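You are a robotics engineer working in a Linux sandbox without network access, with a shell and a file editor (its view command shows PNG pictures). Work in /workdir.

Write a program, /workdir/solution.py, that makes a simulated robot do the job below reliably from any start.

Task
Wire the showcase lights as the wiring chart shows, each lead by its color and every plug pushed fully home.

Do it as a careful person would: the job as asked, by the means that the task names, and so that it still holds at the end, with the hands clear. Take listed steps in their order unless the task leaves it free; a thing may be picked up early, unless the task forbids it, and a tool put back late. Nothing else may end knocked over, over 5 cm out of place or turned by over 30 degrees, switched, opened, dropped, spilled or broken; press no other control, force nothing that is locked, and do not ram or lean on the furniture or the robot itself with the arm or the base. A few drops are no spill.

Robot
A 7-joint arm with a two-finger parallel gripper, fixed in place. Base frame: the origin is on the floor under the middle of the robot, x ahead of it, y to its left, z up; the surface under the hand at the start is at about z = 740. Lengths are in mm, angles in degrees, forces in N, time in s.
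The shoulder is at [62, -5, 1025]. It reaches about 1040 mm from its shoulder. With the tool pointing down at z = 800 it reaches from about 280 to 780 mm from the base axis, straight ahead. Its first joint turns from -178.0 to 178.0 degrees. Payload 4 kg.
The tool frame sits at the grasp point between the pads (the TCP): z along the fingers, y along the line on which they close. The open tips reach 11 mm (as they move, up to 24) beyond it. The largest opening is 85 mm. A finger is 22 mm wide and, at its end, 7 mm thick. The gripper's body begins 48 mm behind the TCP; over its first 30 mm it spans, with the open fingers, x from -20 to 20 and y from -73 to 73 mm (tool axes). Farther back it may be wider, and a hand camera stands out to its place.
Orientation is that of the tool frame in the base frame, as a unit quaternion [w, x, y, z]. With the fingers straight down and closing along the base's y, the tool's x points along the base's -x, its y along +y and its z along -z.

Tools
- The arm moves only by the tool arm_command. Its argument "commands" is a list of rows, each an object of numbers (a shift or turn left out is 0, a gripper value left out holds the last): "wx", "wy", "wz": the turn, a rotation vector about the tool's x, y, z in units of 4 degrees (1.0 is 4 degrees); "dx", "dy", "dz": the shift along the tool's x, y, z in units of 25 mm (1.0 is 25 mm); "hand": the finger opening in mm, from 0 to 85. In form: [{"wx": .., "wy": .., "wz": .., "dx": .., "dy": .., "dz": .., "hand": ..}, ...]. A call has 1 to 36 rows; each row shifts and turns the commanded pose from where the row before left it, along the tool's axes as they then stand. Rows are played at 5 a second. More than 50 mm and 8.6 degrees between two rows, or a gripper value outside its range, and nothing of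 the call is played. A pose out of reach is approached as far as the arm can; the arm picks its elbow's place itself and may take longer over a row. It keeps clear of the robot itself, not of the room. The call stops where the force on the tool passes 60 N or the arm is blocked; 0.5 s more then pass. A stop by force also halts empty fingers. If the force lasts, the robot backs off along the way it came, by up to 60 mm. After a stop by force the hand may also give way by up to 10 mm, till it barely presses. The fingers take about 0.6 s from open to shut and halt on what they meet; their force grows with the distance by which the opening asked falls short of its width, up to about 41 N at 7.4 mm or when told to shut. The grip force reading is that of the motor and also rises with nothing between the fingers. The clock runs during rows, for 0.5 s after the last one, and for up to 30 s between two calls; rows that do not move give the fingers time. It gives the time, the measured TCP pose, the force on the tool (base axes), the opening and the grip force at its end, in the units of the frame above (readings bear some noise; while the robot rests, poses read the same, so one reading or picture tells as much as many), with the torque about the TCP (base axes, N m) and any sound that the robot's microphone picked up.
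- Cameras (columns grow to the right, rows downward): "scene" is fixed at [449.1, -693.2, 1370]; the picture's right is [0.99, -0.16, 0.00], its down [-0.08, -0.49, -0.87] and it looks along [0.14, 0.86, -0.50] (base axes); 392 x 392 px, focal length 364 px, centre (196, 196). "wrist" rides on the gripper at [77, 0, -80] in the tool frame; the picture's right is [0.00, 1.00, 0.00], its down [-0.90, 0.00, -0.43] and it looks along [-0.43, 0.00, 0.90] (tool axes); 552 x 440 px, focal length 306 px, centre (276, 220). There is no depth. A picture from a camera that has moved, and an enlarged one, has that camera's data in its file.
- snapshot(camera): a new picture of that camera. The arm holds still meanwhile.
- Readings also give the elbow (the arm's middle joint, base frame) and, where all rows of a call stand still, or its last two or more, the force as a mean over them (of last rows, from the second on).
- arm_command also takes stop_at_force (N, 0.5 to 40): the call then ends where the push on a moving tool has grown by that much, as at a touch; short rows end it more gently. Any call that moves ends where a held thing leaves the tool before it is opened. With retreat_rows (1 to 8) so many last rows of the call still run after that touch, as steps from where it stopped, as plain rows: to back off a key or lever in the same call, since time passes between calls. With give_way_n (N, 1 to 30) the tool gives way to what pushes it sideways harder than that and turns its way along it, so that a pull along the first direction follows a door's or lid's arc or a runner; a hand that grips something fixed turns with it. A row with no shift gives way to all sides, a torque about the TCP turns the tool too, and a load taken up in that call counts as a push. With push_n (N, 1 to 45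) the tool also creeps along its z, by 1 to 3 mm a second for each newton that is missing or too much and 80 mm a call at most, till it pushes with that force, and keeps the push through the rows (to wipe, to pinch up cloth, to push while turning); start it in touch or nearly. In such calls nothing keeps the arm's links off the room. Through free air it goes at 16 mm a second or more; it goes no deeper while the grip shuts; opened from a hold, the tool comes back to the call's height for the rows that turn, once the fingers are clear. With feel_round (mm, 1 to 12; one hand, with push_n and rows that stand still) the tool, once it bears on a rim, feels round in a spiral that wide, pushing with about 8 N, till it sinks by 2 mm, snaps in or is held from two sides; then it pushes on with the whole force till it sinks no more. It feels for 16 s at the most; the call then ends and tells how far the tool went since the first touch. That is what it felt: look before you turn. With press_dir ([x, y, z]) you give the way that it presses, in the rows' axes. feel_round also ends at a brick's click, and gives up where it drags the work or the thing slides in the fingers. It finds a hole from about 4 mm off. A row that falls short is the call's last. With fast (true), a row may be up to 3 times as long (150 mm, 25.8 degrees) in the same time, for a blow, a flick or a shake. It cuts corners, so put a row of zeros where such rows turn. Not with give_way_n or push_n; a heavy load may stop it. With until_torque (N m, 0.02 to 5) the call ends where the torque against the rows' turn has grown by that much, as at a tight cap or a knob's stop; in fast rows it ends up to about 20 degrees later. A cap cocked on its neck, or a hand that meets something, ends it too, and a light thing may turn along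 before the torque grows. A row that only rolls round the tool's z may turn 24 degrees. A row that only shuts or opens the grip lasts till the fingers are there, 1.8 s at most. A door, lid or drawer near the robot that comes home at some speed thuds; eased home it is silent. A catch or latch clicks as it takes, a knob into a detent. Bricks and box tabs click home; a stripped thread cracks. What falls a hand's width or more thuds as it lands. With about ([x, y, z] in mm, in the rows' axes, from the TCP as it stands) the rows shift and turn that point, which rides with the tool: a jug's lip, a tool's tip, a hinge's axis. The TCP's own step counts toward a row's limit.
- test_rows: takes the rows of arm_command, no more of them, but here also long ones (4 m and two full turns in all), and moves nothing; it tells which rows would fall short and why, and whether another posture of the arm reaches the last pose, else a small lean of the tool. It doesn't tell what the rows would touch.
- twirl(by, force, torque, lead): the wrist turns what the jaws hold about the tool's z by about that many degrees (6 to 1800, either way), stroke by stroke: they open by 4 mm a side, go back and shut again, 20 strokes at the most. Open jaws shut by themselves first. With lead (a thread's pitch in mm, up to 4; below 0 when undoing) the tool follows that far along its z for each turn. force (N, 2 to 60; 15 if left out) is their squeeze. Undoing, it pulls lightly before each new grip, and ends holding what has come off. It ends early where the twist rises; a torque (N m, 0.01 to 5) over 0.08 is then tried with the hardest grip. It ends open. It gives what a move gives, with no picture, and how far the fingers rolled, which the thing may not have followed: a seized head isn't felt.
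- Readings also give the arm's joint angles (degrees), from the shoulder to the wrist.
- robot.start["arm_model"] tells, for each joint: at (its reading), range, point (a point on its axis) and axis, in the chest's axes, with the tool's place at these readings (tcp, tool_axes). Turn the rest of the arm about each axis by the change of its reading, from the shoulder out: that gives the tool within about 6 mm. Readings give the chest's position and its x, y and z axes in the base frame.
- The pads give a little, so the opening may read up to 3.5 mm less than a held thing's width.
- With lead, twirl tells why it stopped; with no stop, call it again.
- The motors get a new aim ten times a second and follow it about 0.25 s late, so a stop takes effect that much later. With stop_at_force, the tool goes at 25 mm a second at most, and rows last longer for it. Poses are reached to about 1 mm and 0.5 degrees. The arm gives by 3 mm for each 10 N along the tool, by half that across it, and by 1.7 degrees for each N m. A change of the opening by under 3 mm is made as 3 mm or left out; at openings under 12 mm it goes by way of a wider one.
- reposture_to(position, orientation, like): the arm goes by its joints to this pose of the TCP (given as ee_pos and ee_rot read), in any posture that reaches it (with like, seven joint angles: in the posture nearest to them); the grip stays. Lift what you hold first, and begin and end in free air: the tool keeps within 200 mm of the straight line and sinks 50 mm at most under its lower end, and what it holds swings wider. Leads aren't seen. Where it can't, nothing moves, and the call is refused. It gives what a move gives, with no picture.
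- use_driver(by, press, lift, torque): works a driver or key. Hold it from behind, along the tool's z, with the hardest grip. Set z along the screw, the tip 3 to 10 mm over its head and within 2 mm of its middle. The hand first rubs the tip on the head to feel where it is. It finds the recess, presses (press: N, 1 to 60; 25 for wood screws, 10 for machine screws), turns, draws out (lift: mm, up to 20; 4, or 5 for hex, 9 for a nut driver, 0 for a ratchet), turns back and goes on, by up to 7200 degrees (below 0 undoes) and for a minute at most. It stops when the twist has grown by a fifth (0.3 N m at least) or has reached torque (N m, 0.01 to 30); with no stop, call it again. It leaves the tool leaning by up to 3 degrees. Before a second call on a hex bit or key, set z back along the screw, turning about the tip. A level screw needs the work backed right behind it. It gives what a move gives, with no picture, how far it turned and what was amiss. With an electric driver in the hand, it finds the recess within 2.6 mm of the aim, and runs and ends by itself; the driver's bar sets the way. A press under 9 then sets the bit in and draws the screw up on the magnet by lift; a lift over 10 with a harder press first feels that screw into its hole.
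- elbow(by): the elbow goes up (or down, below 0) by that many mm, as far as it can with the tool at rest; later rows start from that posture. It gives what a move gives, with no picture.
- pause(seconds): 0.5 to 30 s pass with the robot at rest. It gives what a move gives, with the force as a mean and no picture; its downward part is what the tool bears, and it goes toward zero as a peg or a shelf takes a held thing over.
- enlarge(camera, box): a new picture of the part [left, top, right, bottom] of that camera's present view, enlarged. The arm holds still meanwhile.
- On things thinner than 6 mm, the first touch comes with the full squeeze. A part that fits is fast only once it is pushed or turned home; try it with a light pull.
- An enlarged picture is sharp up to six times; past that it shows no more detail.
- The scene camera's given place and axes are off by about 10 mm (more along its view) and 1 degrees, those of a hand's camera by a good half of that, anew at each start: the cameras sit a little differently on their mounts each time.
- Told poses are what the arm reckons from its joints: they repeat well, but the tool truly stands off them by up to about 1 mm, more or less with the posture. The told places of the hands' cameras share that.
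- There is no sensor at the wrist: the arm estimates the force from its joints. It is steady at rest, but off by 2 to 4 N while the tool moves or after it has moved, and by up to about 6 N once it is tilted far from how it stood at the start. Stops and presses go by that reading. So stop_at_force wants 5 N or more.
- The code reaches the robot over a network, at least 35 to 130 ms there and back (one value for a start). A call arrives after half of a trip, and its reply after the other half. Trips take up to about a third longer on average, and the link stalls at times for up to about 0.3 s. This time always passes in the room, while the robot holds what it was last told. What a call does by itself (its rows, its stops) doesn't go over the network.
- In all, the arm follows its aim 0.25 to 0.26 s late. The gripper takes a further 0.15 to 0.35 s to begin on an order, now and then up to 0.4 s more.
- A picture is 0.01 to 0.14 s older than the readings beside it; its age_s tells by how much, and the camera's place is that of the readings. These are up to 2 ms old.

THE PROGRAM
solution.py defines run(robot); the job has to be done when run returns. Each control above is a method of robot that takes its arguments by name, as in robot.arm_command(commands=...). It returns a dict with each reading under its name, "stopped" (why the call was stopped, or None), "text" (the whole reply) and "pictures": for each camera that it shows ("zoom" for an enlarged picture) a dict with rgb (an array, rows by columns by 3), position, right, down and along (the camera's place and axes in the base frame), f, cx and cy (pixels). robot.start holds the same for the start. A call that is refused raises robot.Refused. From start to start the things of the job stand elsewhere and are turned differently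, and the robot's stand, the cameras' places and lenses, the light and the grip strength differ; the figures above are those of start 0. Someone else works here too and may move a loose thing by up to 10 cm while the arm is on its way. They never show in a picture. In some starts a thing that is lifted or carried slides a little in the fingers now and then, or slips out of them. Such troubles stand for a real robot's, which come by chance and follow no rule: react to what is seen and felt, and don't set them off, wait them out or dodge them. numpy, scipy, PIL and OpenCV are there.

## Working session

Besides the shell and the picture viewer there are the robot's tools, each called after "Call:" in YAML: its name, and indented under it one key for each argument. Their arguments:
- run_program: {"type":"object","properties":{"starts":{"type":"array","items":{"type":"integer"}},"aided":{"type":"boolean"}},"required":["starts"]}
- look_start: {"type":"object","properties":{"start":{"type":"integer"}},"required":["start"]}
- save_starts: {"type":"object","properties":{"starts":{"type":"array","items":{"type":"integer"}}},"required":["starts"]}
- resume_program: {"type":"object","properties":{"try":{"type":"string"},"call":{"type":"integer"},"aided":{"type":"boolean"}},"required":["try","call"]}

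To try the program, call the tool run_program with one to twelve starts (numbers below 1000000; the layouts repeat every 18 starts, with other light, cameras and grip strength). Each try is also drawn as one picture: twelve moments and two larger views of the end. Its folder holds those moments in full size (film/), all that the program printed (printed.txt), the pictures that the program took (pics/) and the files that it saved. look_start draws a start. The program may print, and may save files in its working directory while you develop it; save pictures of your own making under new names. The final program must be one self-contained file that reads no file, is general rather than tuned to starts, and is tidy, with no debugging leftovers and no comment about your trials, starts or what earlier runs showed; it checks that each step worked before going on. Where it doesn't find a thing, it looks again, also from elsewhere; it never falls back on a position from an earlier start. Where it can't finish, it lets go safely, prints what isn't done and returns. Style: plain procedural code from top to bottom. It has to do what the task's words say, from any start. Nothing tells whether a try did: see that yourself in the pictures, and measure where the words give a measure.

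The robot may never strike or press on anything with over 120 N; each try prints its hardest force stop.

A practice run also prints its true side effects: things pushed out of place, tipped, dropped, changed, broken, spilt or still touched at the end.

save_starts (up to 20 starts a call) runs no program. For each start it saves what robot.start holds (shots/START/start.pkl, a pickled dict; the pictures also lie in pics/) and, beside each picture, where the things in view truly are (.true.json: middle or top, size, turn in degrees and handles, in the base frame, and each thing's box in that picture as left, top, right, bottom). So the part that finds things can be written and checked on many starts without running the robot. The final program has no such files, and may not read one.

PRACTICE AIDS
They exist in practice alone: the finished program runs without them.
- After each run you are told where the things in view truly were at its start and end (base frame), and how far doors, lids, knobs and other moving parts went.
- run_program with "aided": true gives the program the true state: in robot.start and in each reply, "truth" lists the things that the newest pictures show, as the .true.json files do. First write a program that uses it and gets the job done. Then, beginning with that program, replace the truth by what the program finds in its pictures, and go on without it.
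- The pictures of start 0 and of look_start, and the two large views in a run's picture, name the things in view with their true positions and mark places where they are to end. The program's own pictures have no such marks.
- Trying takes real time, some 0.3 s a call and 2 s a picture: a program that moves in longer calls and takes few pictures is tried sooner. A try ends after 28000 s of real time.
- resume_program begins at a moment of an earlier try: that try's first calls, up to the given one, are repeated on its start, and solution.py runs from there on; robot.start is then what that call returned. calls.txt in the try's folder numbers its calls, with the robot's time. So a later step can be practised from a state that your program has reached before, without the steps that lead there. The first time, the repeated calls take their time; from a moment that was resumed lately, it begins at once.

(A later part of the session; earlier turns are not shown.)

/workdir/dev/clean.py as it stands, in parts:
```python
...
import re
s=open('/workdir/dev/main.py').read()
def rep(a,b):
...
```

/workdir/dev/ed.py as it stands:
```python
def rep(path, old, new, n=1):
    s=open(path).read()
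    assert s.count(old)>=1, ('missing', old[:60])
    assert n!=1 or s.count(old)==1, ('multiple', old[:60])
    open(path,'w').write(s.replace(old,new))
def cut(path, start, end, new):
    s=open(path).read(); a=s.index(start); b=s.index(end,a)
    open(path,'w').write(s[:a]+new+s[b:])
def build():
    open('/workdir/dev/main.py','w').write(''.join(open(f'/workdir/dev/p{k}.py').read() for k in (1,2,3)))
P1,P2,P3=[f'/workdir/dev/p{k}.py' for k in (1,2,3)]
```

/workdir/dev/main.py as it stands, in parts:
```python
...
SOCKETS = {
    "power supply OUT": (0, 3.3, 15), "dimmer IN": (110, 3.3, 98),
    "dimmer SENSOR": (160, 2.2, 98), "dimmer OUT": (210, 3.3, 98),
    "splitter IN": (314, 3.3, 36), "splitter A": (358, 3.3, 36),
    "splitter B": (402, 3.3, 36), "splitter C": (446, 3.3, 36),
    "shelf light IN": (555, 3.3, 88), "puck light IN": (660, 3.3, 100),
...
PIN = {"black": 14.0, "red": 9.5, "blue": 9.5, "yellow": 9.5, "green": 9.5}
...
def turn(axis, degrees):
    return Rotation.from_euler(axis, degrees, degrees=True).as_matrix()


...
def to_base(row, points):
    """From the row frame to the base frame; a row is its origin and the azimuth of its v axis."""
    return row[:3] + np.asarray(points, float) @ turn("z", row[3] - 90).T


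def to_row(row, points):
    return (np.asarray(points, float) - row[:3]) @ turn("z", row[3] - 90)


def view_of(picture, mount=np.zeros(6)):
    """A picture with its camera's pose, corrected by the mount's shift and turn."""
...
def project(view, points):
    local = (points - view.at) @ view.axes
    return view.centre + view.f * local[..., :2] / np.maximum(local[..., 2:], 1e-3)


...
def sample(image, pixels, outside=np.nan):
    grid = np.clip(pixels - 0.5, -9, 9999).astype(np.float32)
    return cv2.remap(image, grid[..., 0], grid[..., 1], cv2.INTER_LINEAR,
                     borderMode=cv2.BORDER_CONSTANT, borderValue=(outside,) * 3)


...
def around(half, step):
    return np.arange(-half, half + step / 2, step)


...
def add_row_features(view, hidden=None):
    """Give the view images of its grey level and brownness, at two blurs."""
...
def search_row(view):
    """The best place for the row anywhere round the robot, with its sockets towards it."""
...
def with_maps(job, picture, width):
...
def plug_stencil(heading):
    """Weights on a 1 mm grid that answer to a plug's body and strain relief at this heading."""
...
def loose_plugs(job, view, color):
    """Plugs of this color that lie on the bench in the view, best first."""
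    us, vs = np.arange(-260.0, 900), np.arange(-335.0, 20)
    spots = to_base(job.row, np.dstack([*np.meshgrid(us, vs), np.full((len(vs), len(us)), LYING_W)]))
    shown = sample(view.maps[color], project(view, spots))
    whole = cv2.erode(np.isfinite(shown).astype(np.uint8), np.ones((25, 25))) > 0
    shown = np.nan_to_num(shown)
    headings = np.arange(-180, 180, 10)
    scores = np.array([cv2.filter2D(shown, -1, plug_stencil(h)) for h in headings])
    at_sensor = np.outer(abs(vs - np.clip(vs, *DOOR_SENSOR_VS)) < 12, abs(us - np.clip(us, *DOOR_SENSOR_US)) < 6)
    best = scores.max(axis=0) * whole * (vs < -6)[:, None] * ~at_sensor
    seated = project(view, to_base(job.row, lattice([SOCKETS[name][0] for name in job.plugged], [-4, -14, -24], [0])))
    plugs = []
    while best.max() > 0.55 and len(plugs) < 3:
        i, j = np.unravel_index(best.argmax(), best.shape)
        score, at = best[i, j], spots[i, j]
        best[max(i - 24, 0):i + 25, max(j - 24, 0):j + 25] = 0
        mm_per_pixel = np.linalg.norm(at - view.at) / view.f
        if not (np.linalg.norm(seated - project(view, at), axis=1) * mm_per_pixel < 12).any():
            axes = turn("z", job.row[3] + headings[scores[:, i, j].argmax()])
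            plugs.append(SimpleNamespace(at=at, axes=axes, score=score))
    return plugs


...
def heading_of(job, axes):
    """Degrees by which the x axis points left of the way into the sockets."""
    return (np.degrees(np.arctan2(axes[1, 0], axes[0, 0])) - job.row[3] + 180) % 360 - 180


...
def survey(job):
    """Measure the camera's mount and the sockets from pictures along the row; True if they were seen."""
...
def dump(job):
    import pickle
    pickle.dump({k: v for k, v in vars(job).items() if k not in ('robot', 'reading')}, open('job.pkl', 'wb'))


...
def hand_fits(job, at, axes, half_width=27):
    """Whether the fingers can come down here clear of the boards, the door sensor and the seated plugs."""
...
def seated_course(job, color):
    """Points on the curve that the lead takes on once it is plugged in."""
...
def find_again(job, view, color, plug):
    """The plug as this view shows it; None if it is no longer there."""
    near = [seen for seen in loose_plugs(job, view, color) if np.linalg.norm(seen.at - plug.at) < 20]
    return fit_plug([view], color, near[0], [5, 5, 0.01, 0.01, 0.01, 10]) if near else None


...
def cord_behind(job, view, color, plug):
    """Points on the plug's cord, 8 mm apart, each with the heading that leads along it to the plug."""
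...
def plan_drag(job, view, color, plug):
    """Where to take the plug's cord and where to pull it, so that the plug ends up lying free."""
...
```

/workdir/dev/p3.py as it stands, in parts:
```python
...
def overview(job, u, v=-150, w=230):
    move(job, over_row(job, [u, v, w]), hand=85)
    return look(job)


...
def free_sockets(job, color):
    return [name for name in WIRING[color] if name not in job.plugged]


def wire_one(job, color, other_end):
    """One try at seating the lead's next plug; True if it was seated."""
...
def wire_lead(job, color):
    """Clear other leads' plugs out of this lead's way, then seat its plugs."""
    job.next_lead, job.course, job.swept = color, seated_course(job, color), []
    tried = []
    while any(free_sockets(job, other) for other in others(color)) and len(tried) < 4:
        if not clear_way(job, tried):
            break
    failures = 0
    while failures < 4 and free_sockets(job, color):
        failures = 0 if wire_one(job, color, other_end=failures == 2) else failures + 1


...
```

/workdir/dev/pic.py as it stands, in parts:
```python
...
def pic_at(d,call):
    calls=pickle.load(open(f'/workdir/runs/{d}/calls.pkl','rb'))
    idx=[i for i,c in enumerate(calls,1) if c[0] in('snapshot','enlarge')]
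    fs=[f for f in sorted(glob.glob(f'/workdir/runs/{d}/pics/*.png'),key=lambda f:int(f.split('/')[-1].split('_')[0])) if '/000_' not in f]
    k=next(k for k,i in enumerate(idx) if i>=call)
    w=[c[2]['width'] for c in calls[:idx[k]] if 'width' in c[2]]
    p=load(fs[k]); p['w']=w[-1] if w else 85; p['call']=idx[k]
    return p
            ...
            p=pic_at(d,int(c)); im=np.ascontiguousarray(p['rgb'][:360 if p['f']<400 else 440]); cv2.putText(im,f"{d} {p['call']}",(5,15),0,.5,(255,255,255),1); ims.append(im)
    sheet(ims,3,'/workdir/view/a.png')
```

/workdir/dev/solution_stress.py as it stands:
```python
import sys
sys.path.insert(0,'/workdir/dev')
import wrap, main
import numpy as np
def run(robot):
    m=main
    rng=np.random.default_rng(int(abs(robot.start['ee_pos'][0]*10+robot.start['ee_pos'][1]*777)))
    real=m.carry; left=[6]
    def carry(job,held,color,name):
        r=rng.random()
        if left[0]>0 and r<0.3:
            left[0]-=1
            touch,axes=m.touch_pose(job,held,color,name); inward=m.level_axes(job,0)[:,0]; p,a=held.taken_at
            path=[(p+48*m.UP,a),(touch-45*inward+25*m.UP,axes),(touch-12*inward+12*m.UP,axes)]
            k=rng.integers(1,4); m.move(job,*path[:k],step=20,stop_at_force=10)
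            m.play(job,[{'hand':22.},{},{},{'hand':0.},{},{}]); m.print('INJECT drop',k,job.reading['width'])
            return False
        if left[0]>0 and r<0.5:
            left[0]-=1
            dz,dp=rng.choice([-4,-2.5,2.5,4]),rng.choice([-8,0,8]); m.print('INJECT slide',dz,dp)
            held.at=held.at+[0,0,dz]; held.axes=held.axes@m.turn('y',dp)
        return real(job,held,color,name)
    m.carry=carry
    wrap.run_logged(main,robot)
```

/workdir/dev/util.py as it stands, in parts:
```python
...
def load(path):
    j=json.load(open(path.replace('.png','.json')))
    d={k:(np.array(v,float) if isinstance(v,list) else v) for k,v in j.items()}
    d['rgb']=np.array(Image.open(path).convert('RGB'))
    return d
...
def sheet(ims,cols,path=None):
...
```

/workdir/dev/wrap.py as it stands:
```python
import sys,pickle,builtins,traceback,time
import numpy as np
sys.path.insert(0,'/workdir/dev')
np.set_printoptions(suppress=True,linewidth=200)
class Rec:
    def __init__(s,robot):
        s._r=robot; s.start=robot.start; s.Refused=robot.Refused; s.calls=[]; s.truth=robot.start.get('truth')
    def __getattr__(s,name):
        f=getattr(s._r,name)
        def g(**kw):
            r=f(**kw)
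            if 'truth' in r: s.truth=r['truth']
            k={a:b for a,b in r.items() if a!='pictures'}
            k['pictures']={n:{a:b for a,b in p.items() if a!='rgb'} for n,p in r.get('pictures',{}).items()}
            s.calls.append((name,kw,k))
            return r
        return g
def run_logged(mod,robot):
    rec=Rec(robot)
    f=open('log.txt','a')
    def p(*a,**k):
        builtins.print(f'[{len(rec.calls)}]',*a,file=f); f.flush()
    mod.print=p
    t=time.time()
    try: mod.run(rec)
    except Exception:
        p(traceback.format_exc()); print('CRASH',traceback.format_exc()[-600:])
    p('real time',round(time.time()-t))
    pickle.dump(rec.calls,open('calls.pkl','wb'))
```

```bash
cd /workdir && head -5 runs/029_start1033/calls.txt; python3 - <<'E'
import glob,re
for d in sorted(glob.glob('runs/028_*')+glob.glob('runs/029_*')):
    L=[l.split() for l in open(d+'/calls.txt') if re.match(r'\d',l)]
    names=[l[3] for l in L]; ts=[float(l[1]) for l in L]
    # pattern between pictures
    s=''; n=0
    for k in names:
        if k=='arm_command': n+=1
        elif k in('snapshot','enlarge'):
            s+=f"{n}{'s' if k=='snapshot' else 'Z'} "; n=0
    s=s.split('1s '*7,1)[1]
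    s=s.replace('1s 3Z 1Z 5s','[plug]').replace('1s 3Z 1Z 6s','[plug]').replace('1s '*10,'[check]')
    print(d[5:],len(L),s.count('[plug]'),s)
E
```

```text
1 5.0 s arm_command
2 21.7 s reposture_to
3 24.2 s arm_command
4 34.8 s reposture_to
5 37.4 s arm_command
028_start1020 275 9 1s 1s 3Z 6s 1s 3Z 6s 1s [plug] 1s [plug] 1s 1s [plug] 1s [plug] 1s 1s [plug] 1s 1s 3Z 6s 1s [plug] 1s [plug] 1s 1s 5s 7s [plug] 1s 1s 1s 1s 1s 1s 7s [plug] [check]
028_start1021 220 9 1s 1s [plug] 1s [plug] 1s 1s [plug] 1s [plug] 1s 1s [plug] 1s 1s [plug] 1s [plug] 1s [plug] 1s 1s 6s 1s 6s [plug] [check]
028_start1022 224 9 1s 1s 1s 6s [plug] 1s [plug] 1s 1s [plug] 1s [plug] 1s 1s [plug] 1s 1s 3Z 6s 1s [plug] 1s [plug] 1s [plug] 1s [plug] [check]
028_start1023 211 9 1s 1s [plug] 1s [plug] 1s 1s [plug] 1s [plug] 1s 1s [plug] 1s 1s 1s 6s [plug] 1s [plug] 1s [plug] 1s [plug] [check]
028_start1024 219 9 1s 1s [plug] 1s [plug] 1s 1s [plug] 1s [plug] 1s 1s [plug] 1s 1s [plug] 1s 1s 3Z 6s [plug] 1s 1s 1s [plug] 1s [plug] [check]
028_start1025 254 9 1s 1s 3Z 6s 1s 3Z 6s 1s 3Z 6s 1s [plug] 1s [plug] 1s 1s [plug] 1s [plug] 1s 1s [plug] 1s 1s 3Z 6s 1s [plug] 1s [plug] 1s [plug] 1s [plug] [check]
028_start1026 202 9 1s 1s [plug] 1s [plug] 1s 1s [plug] 1s [plug] 1s 1s [plug] 1s 1s [plug] 1s [plug] 1s [plug] 1s [plug] [check]
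028_start1027 215 9 1s 1s [plug] 1s [plug] 1s 1s [plug] 1s [plug] 1s 1s [plug] 1s 1s 3Z 6s 1s [plug] 1s [plug] 1s [plug] 1s [plug] [check]
028_start1028 275 9 1s 1s [plug] 1s [plug] 1s 1s 1s 6s 1s 5s 7s [plug] [check]1s 1s 7s 1s [plug] 1s 1s [plug] 1s [plug] 1s 1s [plug] 1s [plug] 1s 1s 1s 1s 1s 1s 1s 1s 1s [plug] [check]
028_start1029 202 9 1s 1s [plug] 1s [plug] 1s 1s [plug] 1s [plug] 1s 1s [plug] 1s 1s [plug] 1s [plug] 1s [plug] 1s [plug] [check]
028_start1030 250 9 1s 1s [plug] 1s [plug] 1s 1s 3Z 6s 1s 1s 1s 1s 1s 1s 1s 1s 7s [plug] 1s [plug] 1s 1s [plug] 1s 1s 3Z 6s 1s [plug] 1s [plug] 1s [plug] 1s [plug] [check]
028_start1031 215 9 1s 1s [plug] 1s [plug] 1s 1s [plug] 1s [plug] 1s 1s [plug] 1s 1s 3Z 6s 1s [plug] 1s [plug] 1s [plug] 1s [plug] [check]
029_start1032 227 9 1s 1s [plug] 1s [plug] 1s 1s 3Z 6s 1s [plug] 1s [plug] 1s 1s 1s 1s 7s [plug] 1s 1s [plug] 1s [plug] 1s [plug] 1s [plug] [check]
029_start1033 210 9 1s 1s [plug] 1s [plug] 1s 1s [plug] 1s [plug] 1s 1s [plug] 1s 1s [plug] 1s [plug] 1s 1s 1s [plug] 1s 1s 1s [plug] [check]
029_start1034 206 9 1s 1s [plug] 1s [plug] 1s 1s [plug] 1s [plug] 1s 1s [plug] 1s 1s [plug] 1s [plug] 1s 1s 1s [plug] 1s [plug] [check]
029_start1035 228 9 1s 1s 3Z 6s 1s [plug] 1s [plug] 1s 1s [plug] 1s [plug] 1s 1s [plug] 1s 1s 3Z 6s 1s [plug] 1s [plug] 1s [plug] 1s [plug] [check]
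029_start1036 215 9 1s 1s 3Z 6s 1s [plug] 1s [plug] 1s 1s [plug] 1s [plug] 1s 1s [plug] 1s 1s [plug] 1s [plug] 1s [plug] 1s [plug] [check]
029_start1037 228 9 1s 1s [plug] 1s [plug] 1s 1s 3Z 6s 1s [plug] 1s [plug] 1s 1s [plug] 1s 1s 3Z 6s 1s [plug] 1s [plug] 1s [plug] 1s [plug] [check]
029_start50004 202 9 1s 1s [plug] 1s [plug] 1s 1s [plug] 1s [plug] 1s 1s [plug] 1s 1s [plug] 1s [plug] 1s [plug] 1s [plug] [check]
029_start50011 202 9 1s 1s [plug] 1s [plug] 1s 1s [plug] 1s [plug] 1s 1s [plug] 1s 1s [plug] 1s [plug] 1s [plug] 1s [plug] [check]
029_start50017 220 9 1s 1s [plug] 1s [plug] 1s 1s [plug] 1s [plug] 1s 1s [plug] 1s 1s [plug] 1s [plug] 1s [plug] 1s 1s 6s 1s 6s [plug] [check]
029_start77779 215 9 1s 1s [plug] 1s [plug] 1s 1s [plug] 1s [plug] 1s 1s [plug] 1s 1s 3Z 6s 1s [plug] 1s [plug] 1s [plug] 1s [plug] [check]
029_start77783 215 9 1s 1s [plug] 1s [plug] 1s 1s [plug] 1s [plug] 1s 1s [plug] 1s 1s 3Z 6s 1s [plug] 1s [plug] 1s [plug] 1s [plug] [check]
029_start77789 237 9 1s 1s [plug] 1s [plug] 1s 1s 3Z 6s 1s [plug] 1s [plug] 1s 1s [plug] 1s 1s 3Z 6s 1s [plug] 1s [plug] 1s [plug] 1s 1s 6s [plug] [check]
```

```bash
cd /workdir && cat > dev/pic2.py <<'E'
import sys,glob,re; sys.path.insert(0,'/workdir/dev')
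from util import *
d=sys.argv[1]; a,b=int(sys.argv[2]),int(sys.argv[3])
L=[l.split() for l in open(f'runs/{d}/calls.txt') if re.match(r'\d',l)]
idx=[int(l[0]) for l in L if l[3] in('snapshot','enlarge')]
fs=[f for f in sorted(glob.glob(f'/workdir/runs/{d}/pics/*.png'),key=lambda f:int(f.split('/')[-1].split('_')[0])) if '/000_' not in f]
assert len(fs)==len(idx),(len(fs),len(idx))
ims=[]
for i,f in zip(idx,fs):
    if a<=i<=b:
        p=load(f); im=np.ascontiguousarray(p['rgb'][:300]); cv2.putText(im,f"{i} {f.split('/')[-1]}",(5,15),0,.5,(255,255,255),1); ims.append(cv2.resize(im,(440,240)))
sheet(ims,4,'/workdir/view/a.png'); print(len(ims))
E
python3 dev/pic2.py 028_start1028 56 145
```

```text
29
```

View /workdir/view/a.png

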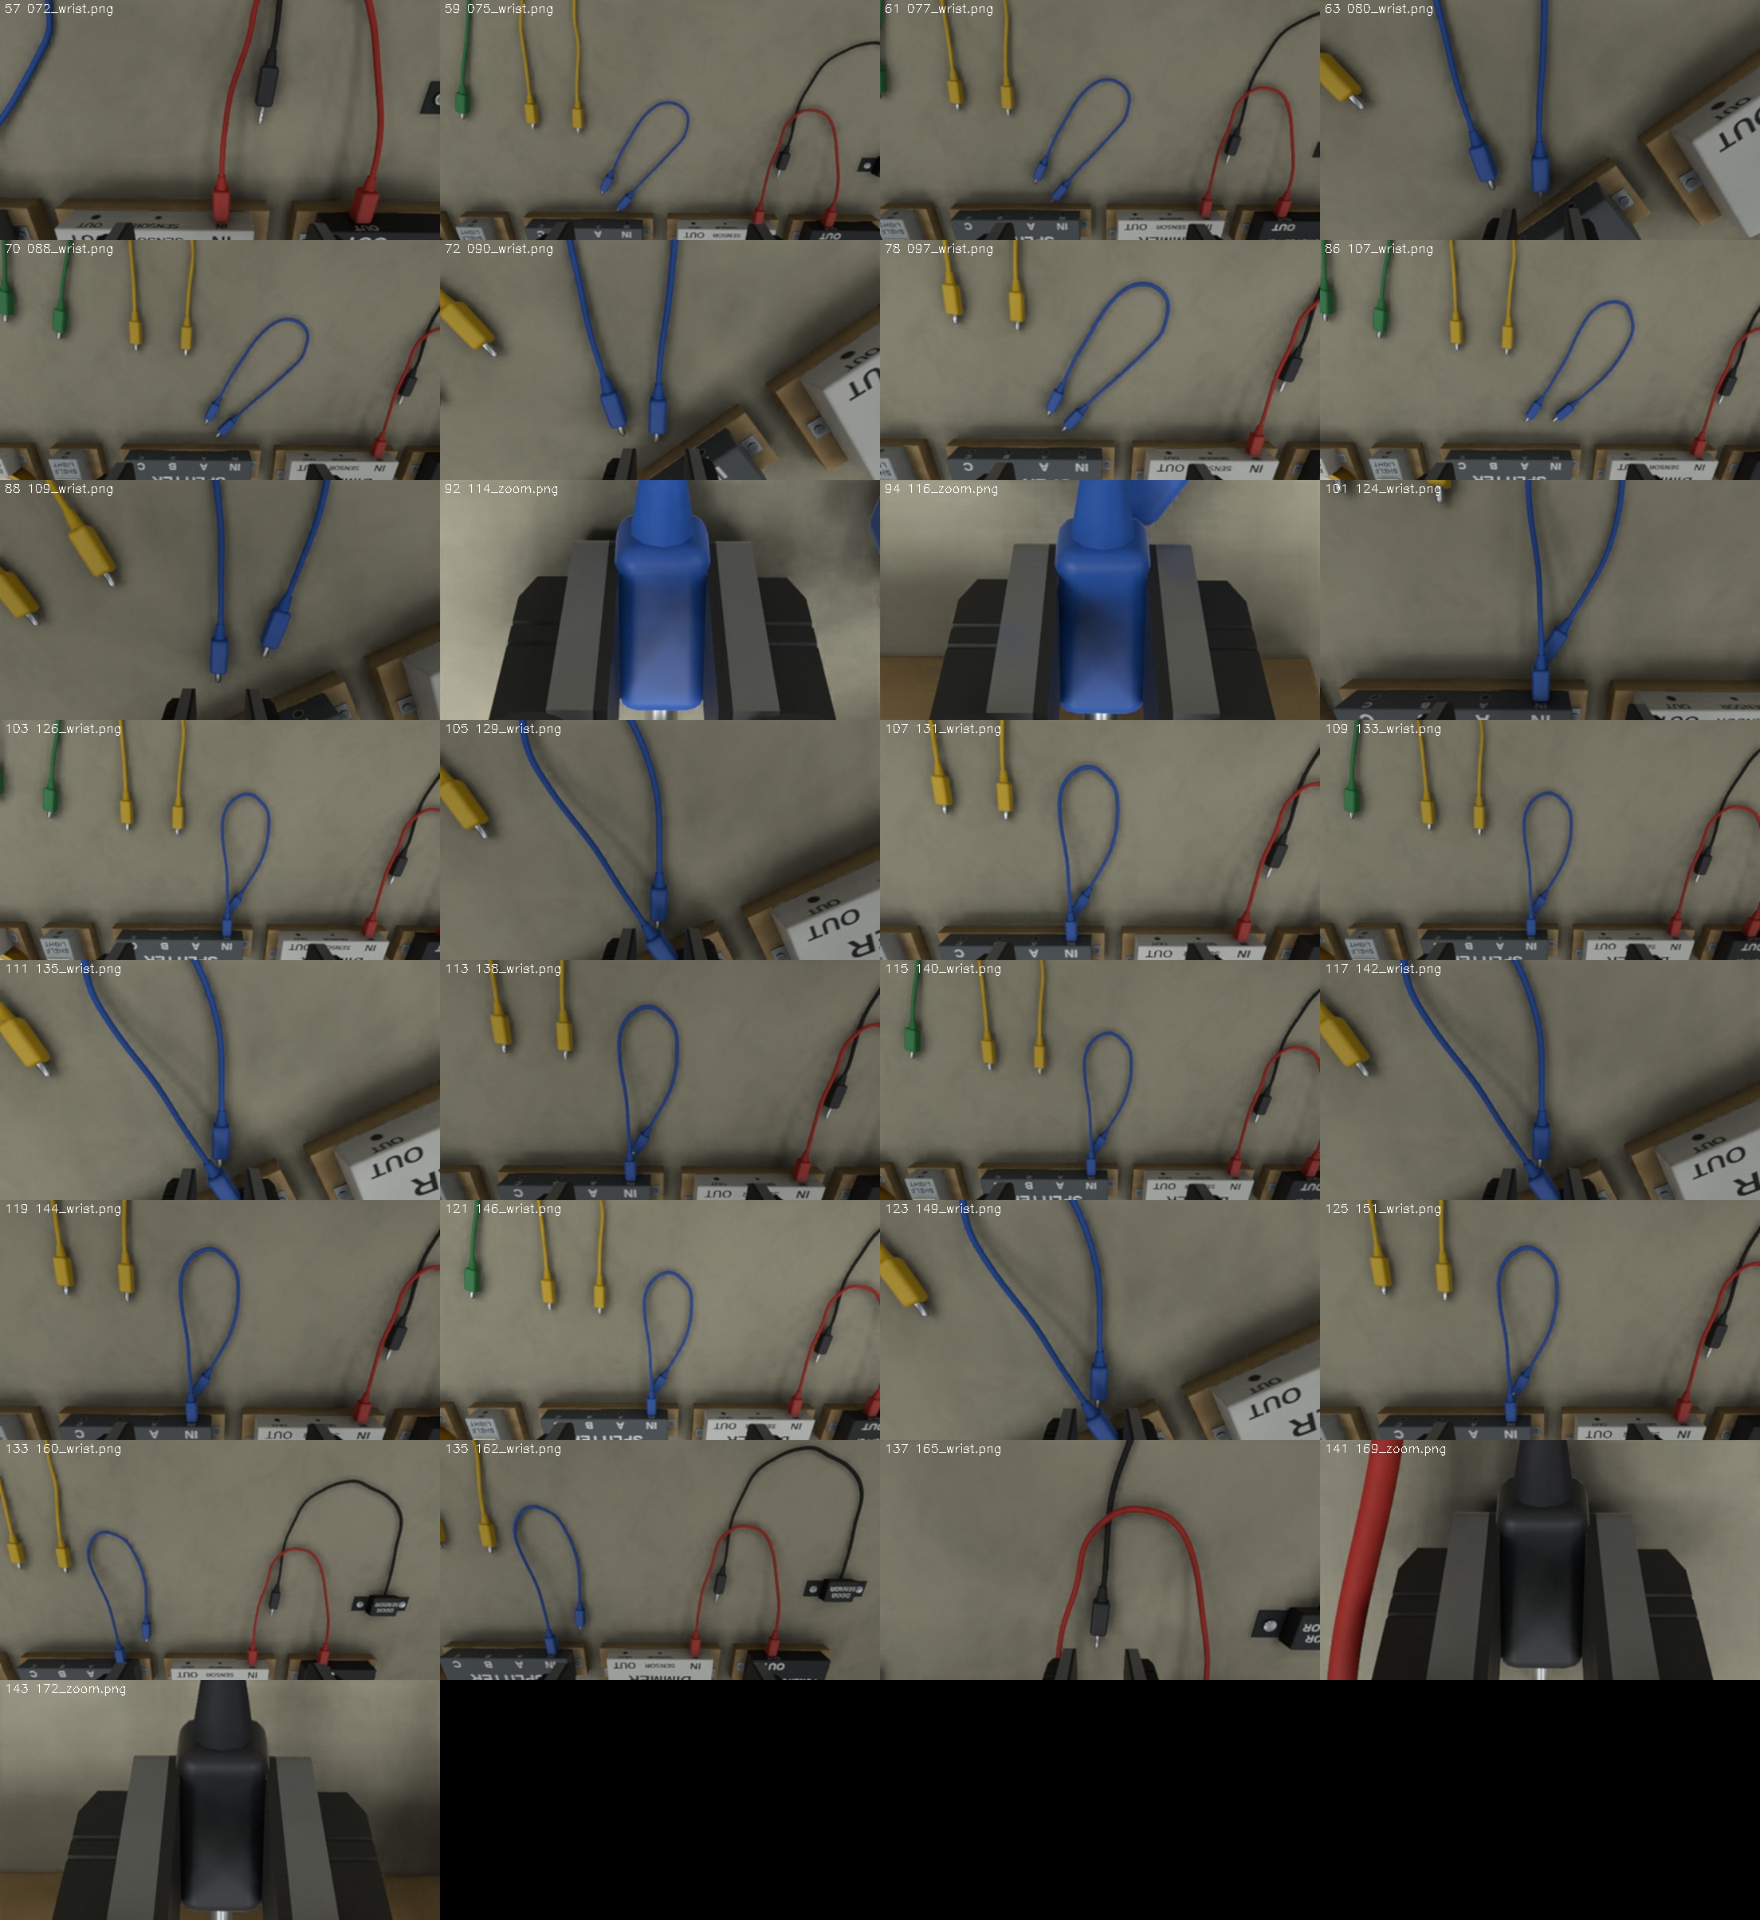

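```bash
cd /workdir && cat dev/util.py | head -40; cat > dev/replay.py <<'E'
"""rebuild the job of a clean run from its saved pictures"""
import sys,glob,re,pickle,os; sys.path.insert(0,'/workdir/dev')
from util import *
import main as m
from types import SimpleNamespace
m.print=lambda *a,**k:None; m.dump=lambda job:None
def pics(d):
    L=[l.split() for l in open(f'/workdir/runs/{d}/calls.txt') if re.match(r'\d',l)]
    idx=[int(l[0]) for l in L if l[3] in('snapshot','enlarge')]
    fs=[f for f in sorted(glob.glob(f'/workdir/runs/{d}/pics/*.png'),key=lambda f:int(f.split('/')[-1].split('_')[0])) if '/000_' not in f]
    return dict(zip(idx,fs))
def job_of(d):
    P=pics(d); cache=f'/workdir/runs/{d}/job.pkl'
    if os.path.exists(cache): job=SimpleNamespace(**pickle.load(open(cache,'rb')))
    else:
        job=SimpleNamespace(reading={'width':85.0,'clock':0},socket_sd=1.0,plugged={},depths={},last_seen={},tried=[],shoulder=np.array([62.,-5,1025]),mount=np.zeros(6))
        job.sockets={n:np.array([s[0],0.,0]) for n,s in m.SOCKETS.items()}
        _,job.row=m.search_row(m.add_row_features(m.view_of(load(f'/workdir/runs/{d}/pics/000_scene.png'))))
        it=iter(list(P.values())[:8]); mv,ph=m.move,m.photo
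        m.move=lambda *a,**k:True; m.photo=lambda job:load(next(it)); m.survey(job); m.move,m.photo=mv,ph
        pickle.dump(vars(job),open(cache,'wb'))
    job.robot=SimpleNamespace(truth=None)
    return job,P
def view(job,P,call,width=85): return m.with_maps(job,load(P[call]),width)
E
cat > dev/t20.py <<'E'
from replay import *
job,P=job_of('028_start1028'); print(job.row,job.mount)
job.plugged={'power supply OUT':'red','dimmer IN':'red','splitter IN':'blue'}
job.next_lead='blue'; job.course=m.seated_course(job,'blue'); job.swept=[]
R=lambda p:m.to_row(job.row,p)[:2].round(1)
for a,b,c in((103,105,107),(109,111,113),(115,117,119),(121,123,125)):
    v=view(job,P,a); pl=m.loose_plugs(job,v,'blue'); print(a,[(R(p.at),m.heading_of(job,p.axes).round(),p.score) for p in pl])
    v=view(job,P,b,26); p=m.find_again(job,v,'blue',pl[0]); print(b,R(p.at),m.heading_of(job,p.axes).round(),m.hand_fits(job,p.at,p.axes))
    v=view(job,P,c); print([(R(p.at),m.heading_of(job,p.axes).round(),p.score) for p in m.loose_plugs(job,v,'blue')]); p=m.find_again(job,v,'blue',p)
    if p is None: print(c,'none'); continue
    print(c,R(p.at),m.heading_of(job,p.axes).round()); print([(R(a).tolist(),round(h)) for a,h in m.cord_behind(job,v,'blue',p)][:10])
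    print(m.plan_drag(job,v,'blue',p))
E
cd dev && python3 t20.py; cd ..; python3 dev/pic2.py 028_start1020 195 248
```

```text
import numpy as np, cv2, json, pickle
from PIL import Image
def load(path):
    j=json.load(open(path.replace('.png','.json')))
    d={k:(np.array(v,float) if isinstance(v,list) else v) for k,v in j.items()}
    d['rgb']=np.array(Image.open(path).convert('RGB'))
    return d
def proj(c,P):
    P=np.asarray(P,float)-c['position']
    z=P@c['along']
    return np.stack([c['cx']+c['f']*(P@c['right'])/z,c['cy']+c['f']*(P@c['down'])/z],-1)
def ray(c,uv):
    uv=np.asarray(uv,float)
    return c['along']+((uv[...,0:1]-c['cx'])/c['f'])*c['right']+((uv[...,1:2]-c['cy'])/c['f'])*c['down']
def onz(c,uv,z):
    r=ray(c,uv); return c['position']+r*((z-c['position'][2])/r[...,2:3])
def top(c,z,o,yaw,ur,vr,res):
    # u to the right (seen from the robot), v ahead
    f=np.array([np.cos(yaw),np.sin(yaw),0]); r=np.array([np.sin(yaw),-np.cos(yaw),0])
    U,V=np.meshgrid(np.arange(ur[0],ur[1],res),np.arange(vr[1],vr[0],-res))
    P=np.array([o[0],o[1],z])+U[...,None]*r+V[...,None]*f
    uv=proj(c,P).astype(np.float32)-0.5
    return cv2.remap(c['rgb'],uv[...,0],uv[...,1],cv2.INTER_CUBIC)
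def sheet(ims,cols,path=None):
    h=max(i.shape[0] for i in ims); w=max(i.shape[1] for i in ims)
    rows=(len(ims)+cols-1)//cols
    S=np.zeros((rows*h,cols*w,3),np.uint8)
    for k,i in enumerate(ims):
        if i.ndim==2: i=np.repeat(i[...,None],3,2)
        S[(k//cols)*h:(k//cols)*h+i.shape[0],(k%cols)*w:(k%cols)*w+i.shape[1]]=i
    if path: Image.fromarray(S).save(path)
    return S
[427.07624894 482.93250572 771.58626493  45.01050115] [-1.          1.58       -5.92        0.85223041  0.22961342 -0.34175704]
103 [(array([301., -40.]), np.float64(150.0), np.float32(0.7169276))]
105 [304.7 -36.4] -31.0 False
[(array([302., -39.]), np.float64(140.0), np.float32(0.6841491))]
107 [304.2 -35.8] 149.0
[([318.0, -7.3], 162), ([319.0, 0.7], 168), ([319.5, 8.7], 173), ([319.8, 16.7], 176), ([320.5, 24.6], 175), ([327.9, 29.4], 147), ([337.1, 28.6], 115), ([345.2, 28.1], 96), ([353.2, 27.4], 90), ([360.3, 23.5], 73)]
None
109 [(array([302., -40.]), np.float64(150.0), np.float32(0.7108454))]
111 [305.  -36.4] -31.0 False
[(array([300., -40.]), np.float64(130.0), np.float32(0.6818103))]
113 [302.1 -39.2] 149.0
[([317.4, -11.2], 158), ([318.4, -3.2], 166), ([319.3, 4.8], 171), ([319.8, 12.7], 174), ([320.4, 20.7], 174), ([324.9, 27.5], 157), ([334.0, 28.8], 127), ([342.3, 28.1], 101), ([350.3, 27.5], 93), ([357.8, 24.5], 76)]
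None
115 [(array([302., -39.]), np.float64(150.0), np.float32(0.7140475))]
117 [305.  -36.5] -31.0 False
[(array([302., -39.]), np.float64(140.0), np.float32(0.6871609))]
119 [304.1 -35.8] 148.0
[([318.0, -7.4], 163), ([319.0, 0.6], 169), ([319.3, 8.6], 174), ([319.4, 16.6], 177), ([319.3, 24.6], 179), ([318.7, 32.6], 182)]
None
121 [(array([302., -39.]), np.float64(150.0), np.float32(0.70820063))]
123 [304.8 -36.5] -31.0 False
[(array([302., -38.]), np.float64(-30.0), np.float32(0.6781323))]
125 [303.9 -36.2] -31.0
[([287.3, -63.5], -30), ([283.4, -70.5], -29), ([279.6, -77.5], -28), ([275.8, -84.6], -27), ([272.3, -91.8], -24), ([269.2, -99.2], -20), ([266.6, -106.8], -16), ([264.5, -114.5], -12), ([263.0, -122.4], -8), ([261.9, -130.3], -4)]
(np.float64(32.41299470956457), array([585.35057758, 234.88014405, 742.28626493]), np.float64(-29.58034988688407), array([551.61213421, 225.56792417, 742.28626493]), np.float64(1.0673307819367657))
16
```

View /workdir/view/a.png

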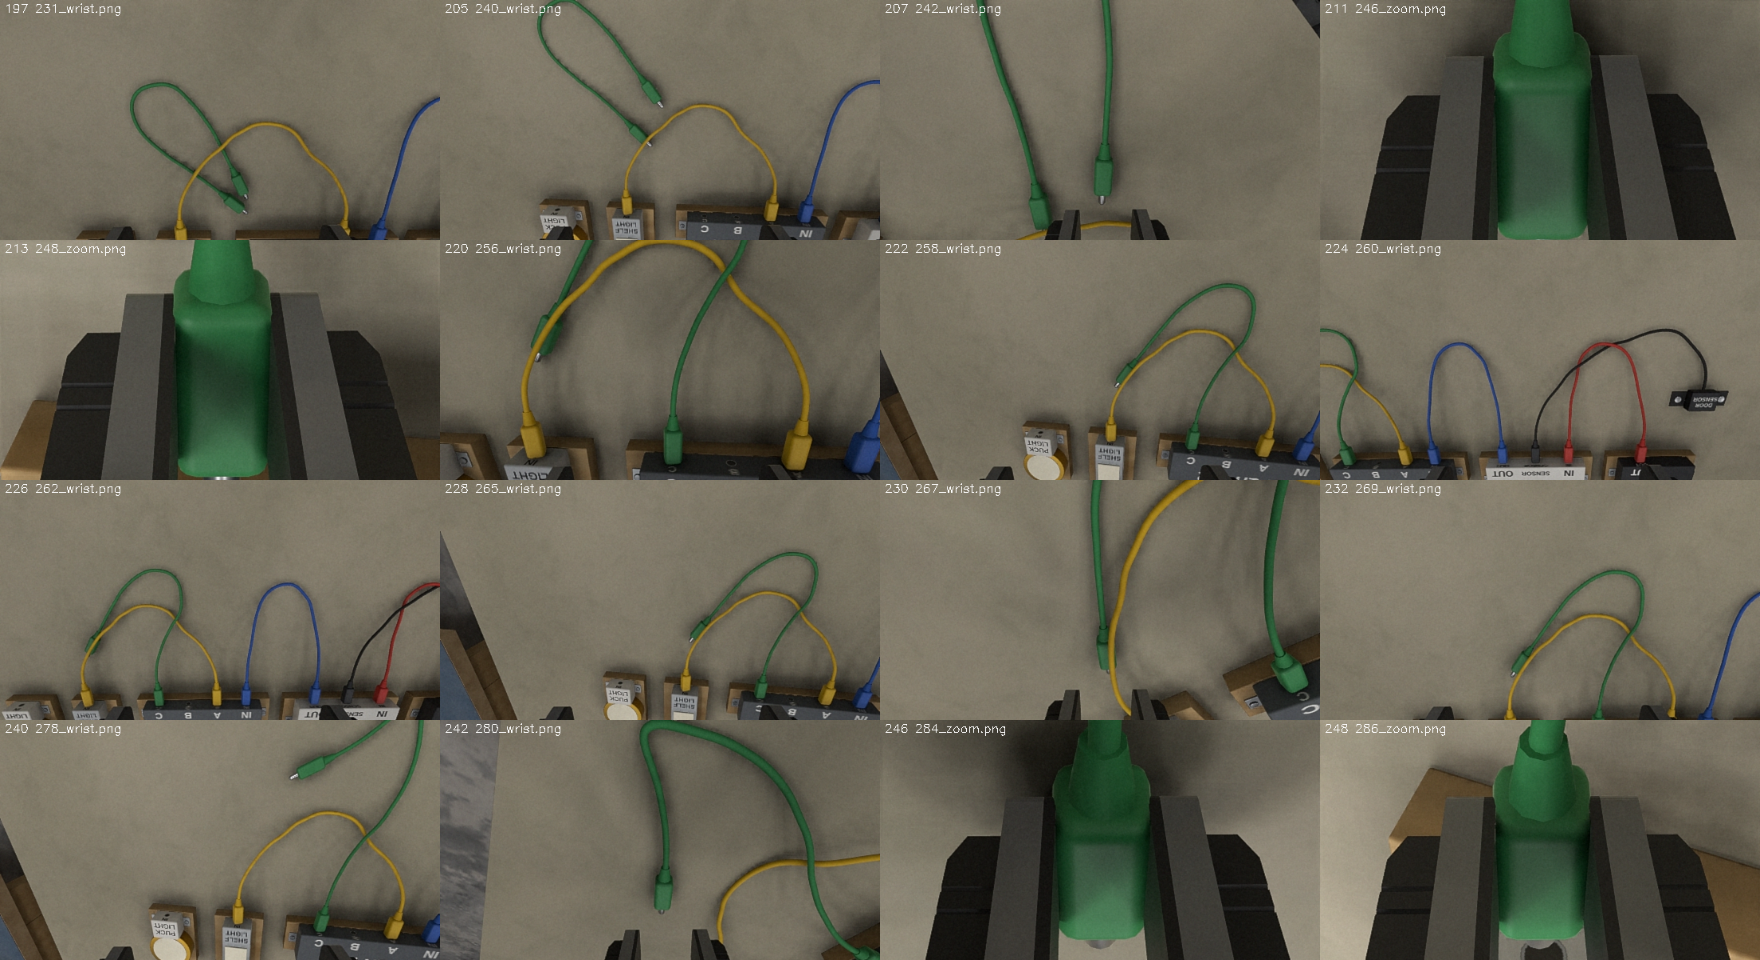

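```bash
cd /workdir && nproc && cat > dev/t21.py <<'E'
"""margin between the true and the reversed heading of loose plugs"""
from replay import *
from multiprocessing import Pool
cv2.setNumThreads(1)
def one(d):
    out=[]
    try:
        calls=pickle.load(open(f'/workdir/runs/{d}/calls.pkl','rb')); job,P=job_of(d)
    except Exception as e: return out
    w=85; heads=np.arange(-180,180,10); st=[m.plug_stencil(h) for h in heads]
    for i,(n,kw,r) in enumerate(calls,1):
        w=r.get('width',w)
        if n!='snapshot' or i<22 or not r.get('truth') or i not in P: continue
        v=view(job,P,i,w)
        for t in r['truth']:
            if not t['name'].endswith(' plug') or t['centre'][2]>756: continue
            c=t['name'].split()[0]; ax=m.turn('z',t['yaw']+90); at=np.array(t['centre'])-ax[:,0]*(m.PIN[c]-10)/2
            u,vv,_=m.to_row(job.row,at); h=m.heading_of(job,ax)
            us,vs=u+m.around(42,1),vv+m.around(42,1)
            spots=m.to_base(job.row,np.dstack([*np.meshgrid(us,vs),np.full((85,85),m.LYING_W)]))
            sh=m.sample(v.maps[c],m.project(v,spots))
            if not np.isfinite(sh[30:55,30:55]).all(): continue
            sh=np.nan_to_num(sh)
            S=np.array([cv2.matchTemplate(sh,s,cv2.TM_CCORR).max() for s in st])
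            dh=abs((heads-h+180)%360-180)
            out.append((d,i,c,round(u),round(vv),round(h),S[dh<40].max(),S[dh>140].max(),w))
    return out
if __name__=='__main__':
    ds=[os.path.basename(d) for k in('017','021','022','025','027') for d in sorted(glob.glob(f'/workdir/runs/{k}_*'))]
    with Pool(4) as p: R=[x for o in p.map(one,ds,1) for x in o]
    pickle.dump(R,open('/workdir/dev/margins.pkl','wb'))
    R=[r for r in R if max(r[6:8])>0.55]
    M=np.array([r[6]-r[7] for r in R]); H=np.array([abs(r[5]) for r in R])
    print(len(R),np.percentile(M,[0,0.5,1,5,25,50,75,100]).round(2)); print('backwards',(H>110).sum(),np.sort(M[H>110]).round(2))
    for r in sorted(R,key=lambda r:r[6]-r[7])[:30]: print(r[:6],round(float(r[6]),2),round(float(r[7]),2),r[8])
E
cd dev && time python3 t21.py
```

```text
2
4606 [-0.1   0.01  0.05  0.13  0.18  0.2   0.22  0.28]
backwards 0 []
('027_start1012', 96, 'blue', 310, -131, -10) 0.5 0.59 85.2
('017_start202', 72, 'blue', 311, -131, -10) 0.55 0.64 85.3
('027_start1012', 72, 'blue', 310, -131, -10) 0.53 0.61 85.2
('027_start1012', 74, 'blue', 310, -131, -10) 0.56 0.63 85.2
('025_start1012', 84, 'blue', 310, -130, -10) 0.53 0.6 85.2
('025_start1012', 86, 'blue', 310, -130, -10) 0.57 0.63 85.2
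('027_start1012', 94, 'blue', 310, -131, -10) 0.55 0.59 85.2
('017_start202', 70, 'blue', 311, -131, -10) 0.57 0.61 85.3
('021_start40', 82, 'blue', 308, -130, -7) 0.59 0.63 85.3
('021_start40', 80, 'blue', 308, -130, -7) 0.58 0.61 85.3
('017_start202', 68, 'blue', 311, -131, -10) 0.55 0.58 85.3
('025_start1012', 100, 'blue', 310, -130, -10) 0.61 0.64 85.2
('027_start1012', 88, 'blue', 310, -131, -10) 0.6 0.62 85.2
('025_start1012', 90, 'blue', 310, -130, -10) 0.56 0.58 85.2
('022_start49', 23, 'green', 479, -44, 36) 0.64 0.66 85.2
('025_start1012', 98, 'blue', 310, -130, -10) 0.7 0.71 25.6
('027_start1012', 106, 'blue', 310, -131, -10) 0.61 0.62 26.4
('017_start202', 84, 'green', 549, -139, 37) 0.73 0.73 84.7
('021_start37', 227, 'green', 610, -108, 26) 0.68 0.68 26.0
('025_start1015', 31, 'red', 155, -120, 0) 0.7 0.7 85.1
('021_start40', 100, 'green', 548, -138, 37) 0.69 0.69 85.3
('017_start31', 52, 'green', 480, -44, 36) 0.72 0.72 85.2
('027_start1012', 78, 'blue', 310, -131, -10) 0.57 0.57 85.2
('025_start1015', 25, 'yellow', 374, -46, -36) 0.68 0.67 85.1
('021_start40', 80, 'green', 548, -138, 37) 0.79 0.78 85.3
('027_start1012', 86, 'blue', 310, -131, -10) 0.69 0.68 25.6
('021_start38', 222, 'black', 135, -34, 3) 0.72 0.71 85.2
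('025_start33', 105, 'yellow', 459, -67, 39) 0.76 0.75 85.2
('027_start1012', 116, 'green', 548, -139, 37) 0.77 0.75 85.2
('025_start1006', 124, 'green', 491, -234, 25) 0.71 0.69 25.6
real	2m3.629s
user	3m51.256s
sys	0m9.036s
```

```bash
cd /workdir && grep -n "def drag" -A12 dev/p3.py | cut -c1-200; grep -n "plug_stencil(h)" dev/p?.py; python3 - <<'E'
import sys; sys.path.insert(0,'dev')
from ed import *
for P in (P1,P2,P3):
    if 'plug_stencil(h)) for h' in open(P).read():
        rep(P,'''    scores = np.array([cv2.filter2D(shown, -1, plug_stencil(h)) for h in headings])
''','''    # Where both its ends look alike, a plug more likely points towards the row.
    scores = np.array([cv2.filter2D(shown, -1, plug_stencil(h)) - 0.1 * float(abs(h) > 100) for h in headings])
''')
rep(P3,'''    while failures < 4 and free_sockets(job, color):
        failures = 0 if wire_one(job, color, other_end=failures == 2) else failures + 1
''','''    while failures < 6 and free_sockets(job, color):
        failures = 0 if wire_one(job, color, other_end=failures == 4) else failures + 1
''')
E
```

```text
314:def drag(job, color, plug):
315-    """Pull a plug that cannot be gripped where it lies to a free spot by its cord."""
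316-    u, v, _ = to_row(job.row, plug.at - 50 * plug.axes[:, 0])
317-    view = overview(job, u, min(v - 15, -60), 160)
318-    plug = find_again(job, view, color, plug)
319-    plan = plug and plan_drag(job, view, color, plug)
320-    if not plan:
321-        print('no drag plan', plug is not None)
322-        return
323-    _, at, heading, goal, swing = plan
324-    print('drag', color, round(plan[0]), to_row(job.row, at).round(), round(heading), to_row(job.row, goal).round(), round(swing))
325-    job.tried.append(at)
326-    heading = (heading + swing / 2 + 100) % 180 - 100 - swing / 2
dev/p2.py:68:    scores = np.array([cv2.filter2D(shown, -1, plug_stencil(h)) for h in headings])
```

```bash
cd /workdir && python3 - <<'E'
import sys; sys.path.insert(0,'dev')
from ed import *
cut(P3,'''    view = overview(job, u, min(v - 15, -60), 160)
''','''    _, at, heading, goal, swing = plan''','''    for aside in (0, -70, 70):
        view = overview(job, u + aside, min(v - 15, -60), 160)
        seen = find_again(job, view, color, plug)
        plan = seen and plan_drag(job, view, color, seen)
        if plan:
            break
        print('no drag plan', seen is not None)
    else:
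        return
''')
build()
E
grep -n "def drag" -A32 dev/p3.py | cut -c1-170; cd dev; python3 t20.py | cut -c1-200; cd ..; cp dev/solution_stress.py solution.py
```

```text
314:def drag(job, color, plug):
315-    """Pull a plug that cannot be gripped where it lies to a free spot by its cord."""
316-    u, v, _ = to_row(job.row, plug.at - 50 * plug.axes[:, 0])
317-    for aside in (0, -70, 70):
318-        view = overview(job, u + aside, min(v - 15, -60), 160)
319-        seen = find_again(job, view, color, plug)
320-        plan = seen and plan_drag(job, view, color, seen)
321-        if plan:
322-            break
323-        print('no drag plan', seen is not None)
324-    else:
325-        return
326-    _, at, heading, goal, swing = plan
327-    print('drag', color, round(plan[0]), to_row(job.row, at).round(), round(heading), to_row(job.row, goal).round(), round(swing))
328-    job.tried.append(at)
329-    heading = (heading + swing / 2 + 100) % 180 - 100 - swing / 2
330-    leans = sorted(lattice(around(20, 5), around(10, 5)), key=lambda lean: np.hypot(lean[0], 2.5 * lean[1]))
331-    lean = next((lean for lean in leans if in_reach(job, *grip_pose(job, at, heading, *lean, 0))), leans[0])
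332-    position, axes = grip_pose(job, at, heading, *lean, 0.5)
333-    if move(job, (position + 60 * UP, axes), (position + 25 * UP, axes), hand=18):
334-        move(job, (position, axes), step=8, stop_at_force=8)
335-        print('at cord', (pose(job)[0] - position).round(1), job.reading['ft_force'], job.reading['stopped'])
336-        if abs(pose(job)[0][2] - position[2]) < 2:
337-            play(job, [{"hand": 0.0}, {}, {}])
338-            print('cord grip', job.reading['width'], job.reading['finger_force'])
339-            if 1 < job.reading["width"] < 8:
340-                pulled = grip_pose(job, goal, heading + swing, *lean, 6.5)
341-                move(job, (position + 6 * UP, axes), pulled, step=12, stop_at_force=10)
342-                print('dragged', job.reading['width'], job.reading['ft_force'], job.reading['stopped'])
343-    let_go(job, 18)
344-
345-
346-def free_spot(job, view, color, plug, fellows):
[427.07624894 482.93250572 771.58626493  45.01050115] [-1.          1.58       -5.92        0.85223041  0.22961342 -0.34175704]
103 [(array([306., -35.]), np.float64(-40.0), np.float32(0.6955007))]
105 [304.7 -36.4] -31.0 False
[(array([309., -32.]), np.float64(-40.0), np.float32(0.67261755))]
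107 [307.4 -31.7] -38.0
[([290.1, -58.4], -29), ([286.3, -65.4], -29), ([282.5, -72.4], -29), ([278.6, -79.4], -28), ([275.0, -86.6], -26), ([271.6, -93.8], -23), ([268.5, -101.2], -18), ([266.1, -108.9], -15), ([264.2, -116
(np.float64(33.34763400985452), array([590.99373857, 236.54978359, 742.28626493]), np.float64(-28.822359516496697), array([557.38143931, 226.79205132, 742.28626493]), np.float64(2.734001524915287))
109 [(array([307., -34.]), np.float64(-40.0), np.float32(0.6949965))]
111 [305.  -36.4] -31.0 False
[(array([302., -38.]), np.float64(-30.0), np.float32(0.6758285))]
113 [304.1 -36. ] -31.0
[([287.5, -63.4], -30), ([283.6, -70.4], -29), ([279.8, -77.4], -28), ([276.0, -84.5], -27), ([272.5, -91.7], -24), ([269.4, -99.1], -20), ([266.8, -106.6], -16), ([264.7, -114.4], -12), ([263.1, -122
(np.float64(32.45203461744606), array([585.59908984, 234.7921013 , 742.28626493]), np.float64(-29.795559612185706), array([551.82590675, 225.6066724 , 742.28626493]), np.float64(0.9007470847545824))
115 [(array([307., -34.]), np.float64(-40.0), np.float32(0.69542444))]
117 [305.  -36.5] -31.0 False
[(array([308., -33.]), np.float64(-40.0), np.float32(0.6812556))]
119 [306.9 -32.4] -37.0
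[([289.6, -59.2], -29), ([285.8, -66.2], -29), ([281.9, -73.2], -29), ([278.1, -80.2], -28), ([274.4, -87.4], -26), ([271.1, -94.6], -22), ([268.1, -102.1], -18), ([265.8, -109.7], -14), ([263.9, -117
(np.float64(33.437942669753554), array([590.05191589, 236.34628396, 742.28626493]), np.float64(-29.22286396624814), array([556.37223064, 226.82374222, 742.28626493]), np.float64(2.4249957342481543))
121 [(array([307., -34.]), np.float64(-40.0), np.float32(0.6995993))]
123 [304.8 -36.5] -31.0 False
[(array([302., -38.]), np.float64(-30.0), np.float32(0.6781323))]
125 [303.9 -36.2] -31.0
[([287.3, -63.5], -30), ([283.4, -70.5], -29), ([279.6, -77.5], -28), ([275.8, -84.6], -27), ([272.3, -91.8], -24), ([269.2, -99.2], -20), ([266.6, -106.8], -16), ([264.5, -114.5], -12), ([263.0, -122
(np.float64(32.41299470956457), array([585.35057758, 234.88014405, 742.28626493]), np.float64(-29.58034988688407), array([551.61213421, 225.56792417, 742.28626493]), np.float64(1.0673307819367657))
```

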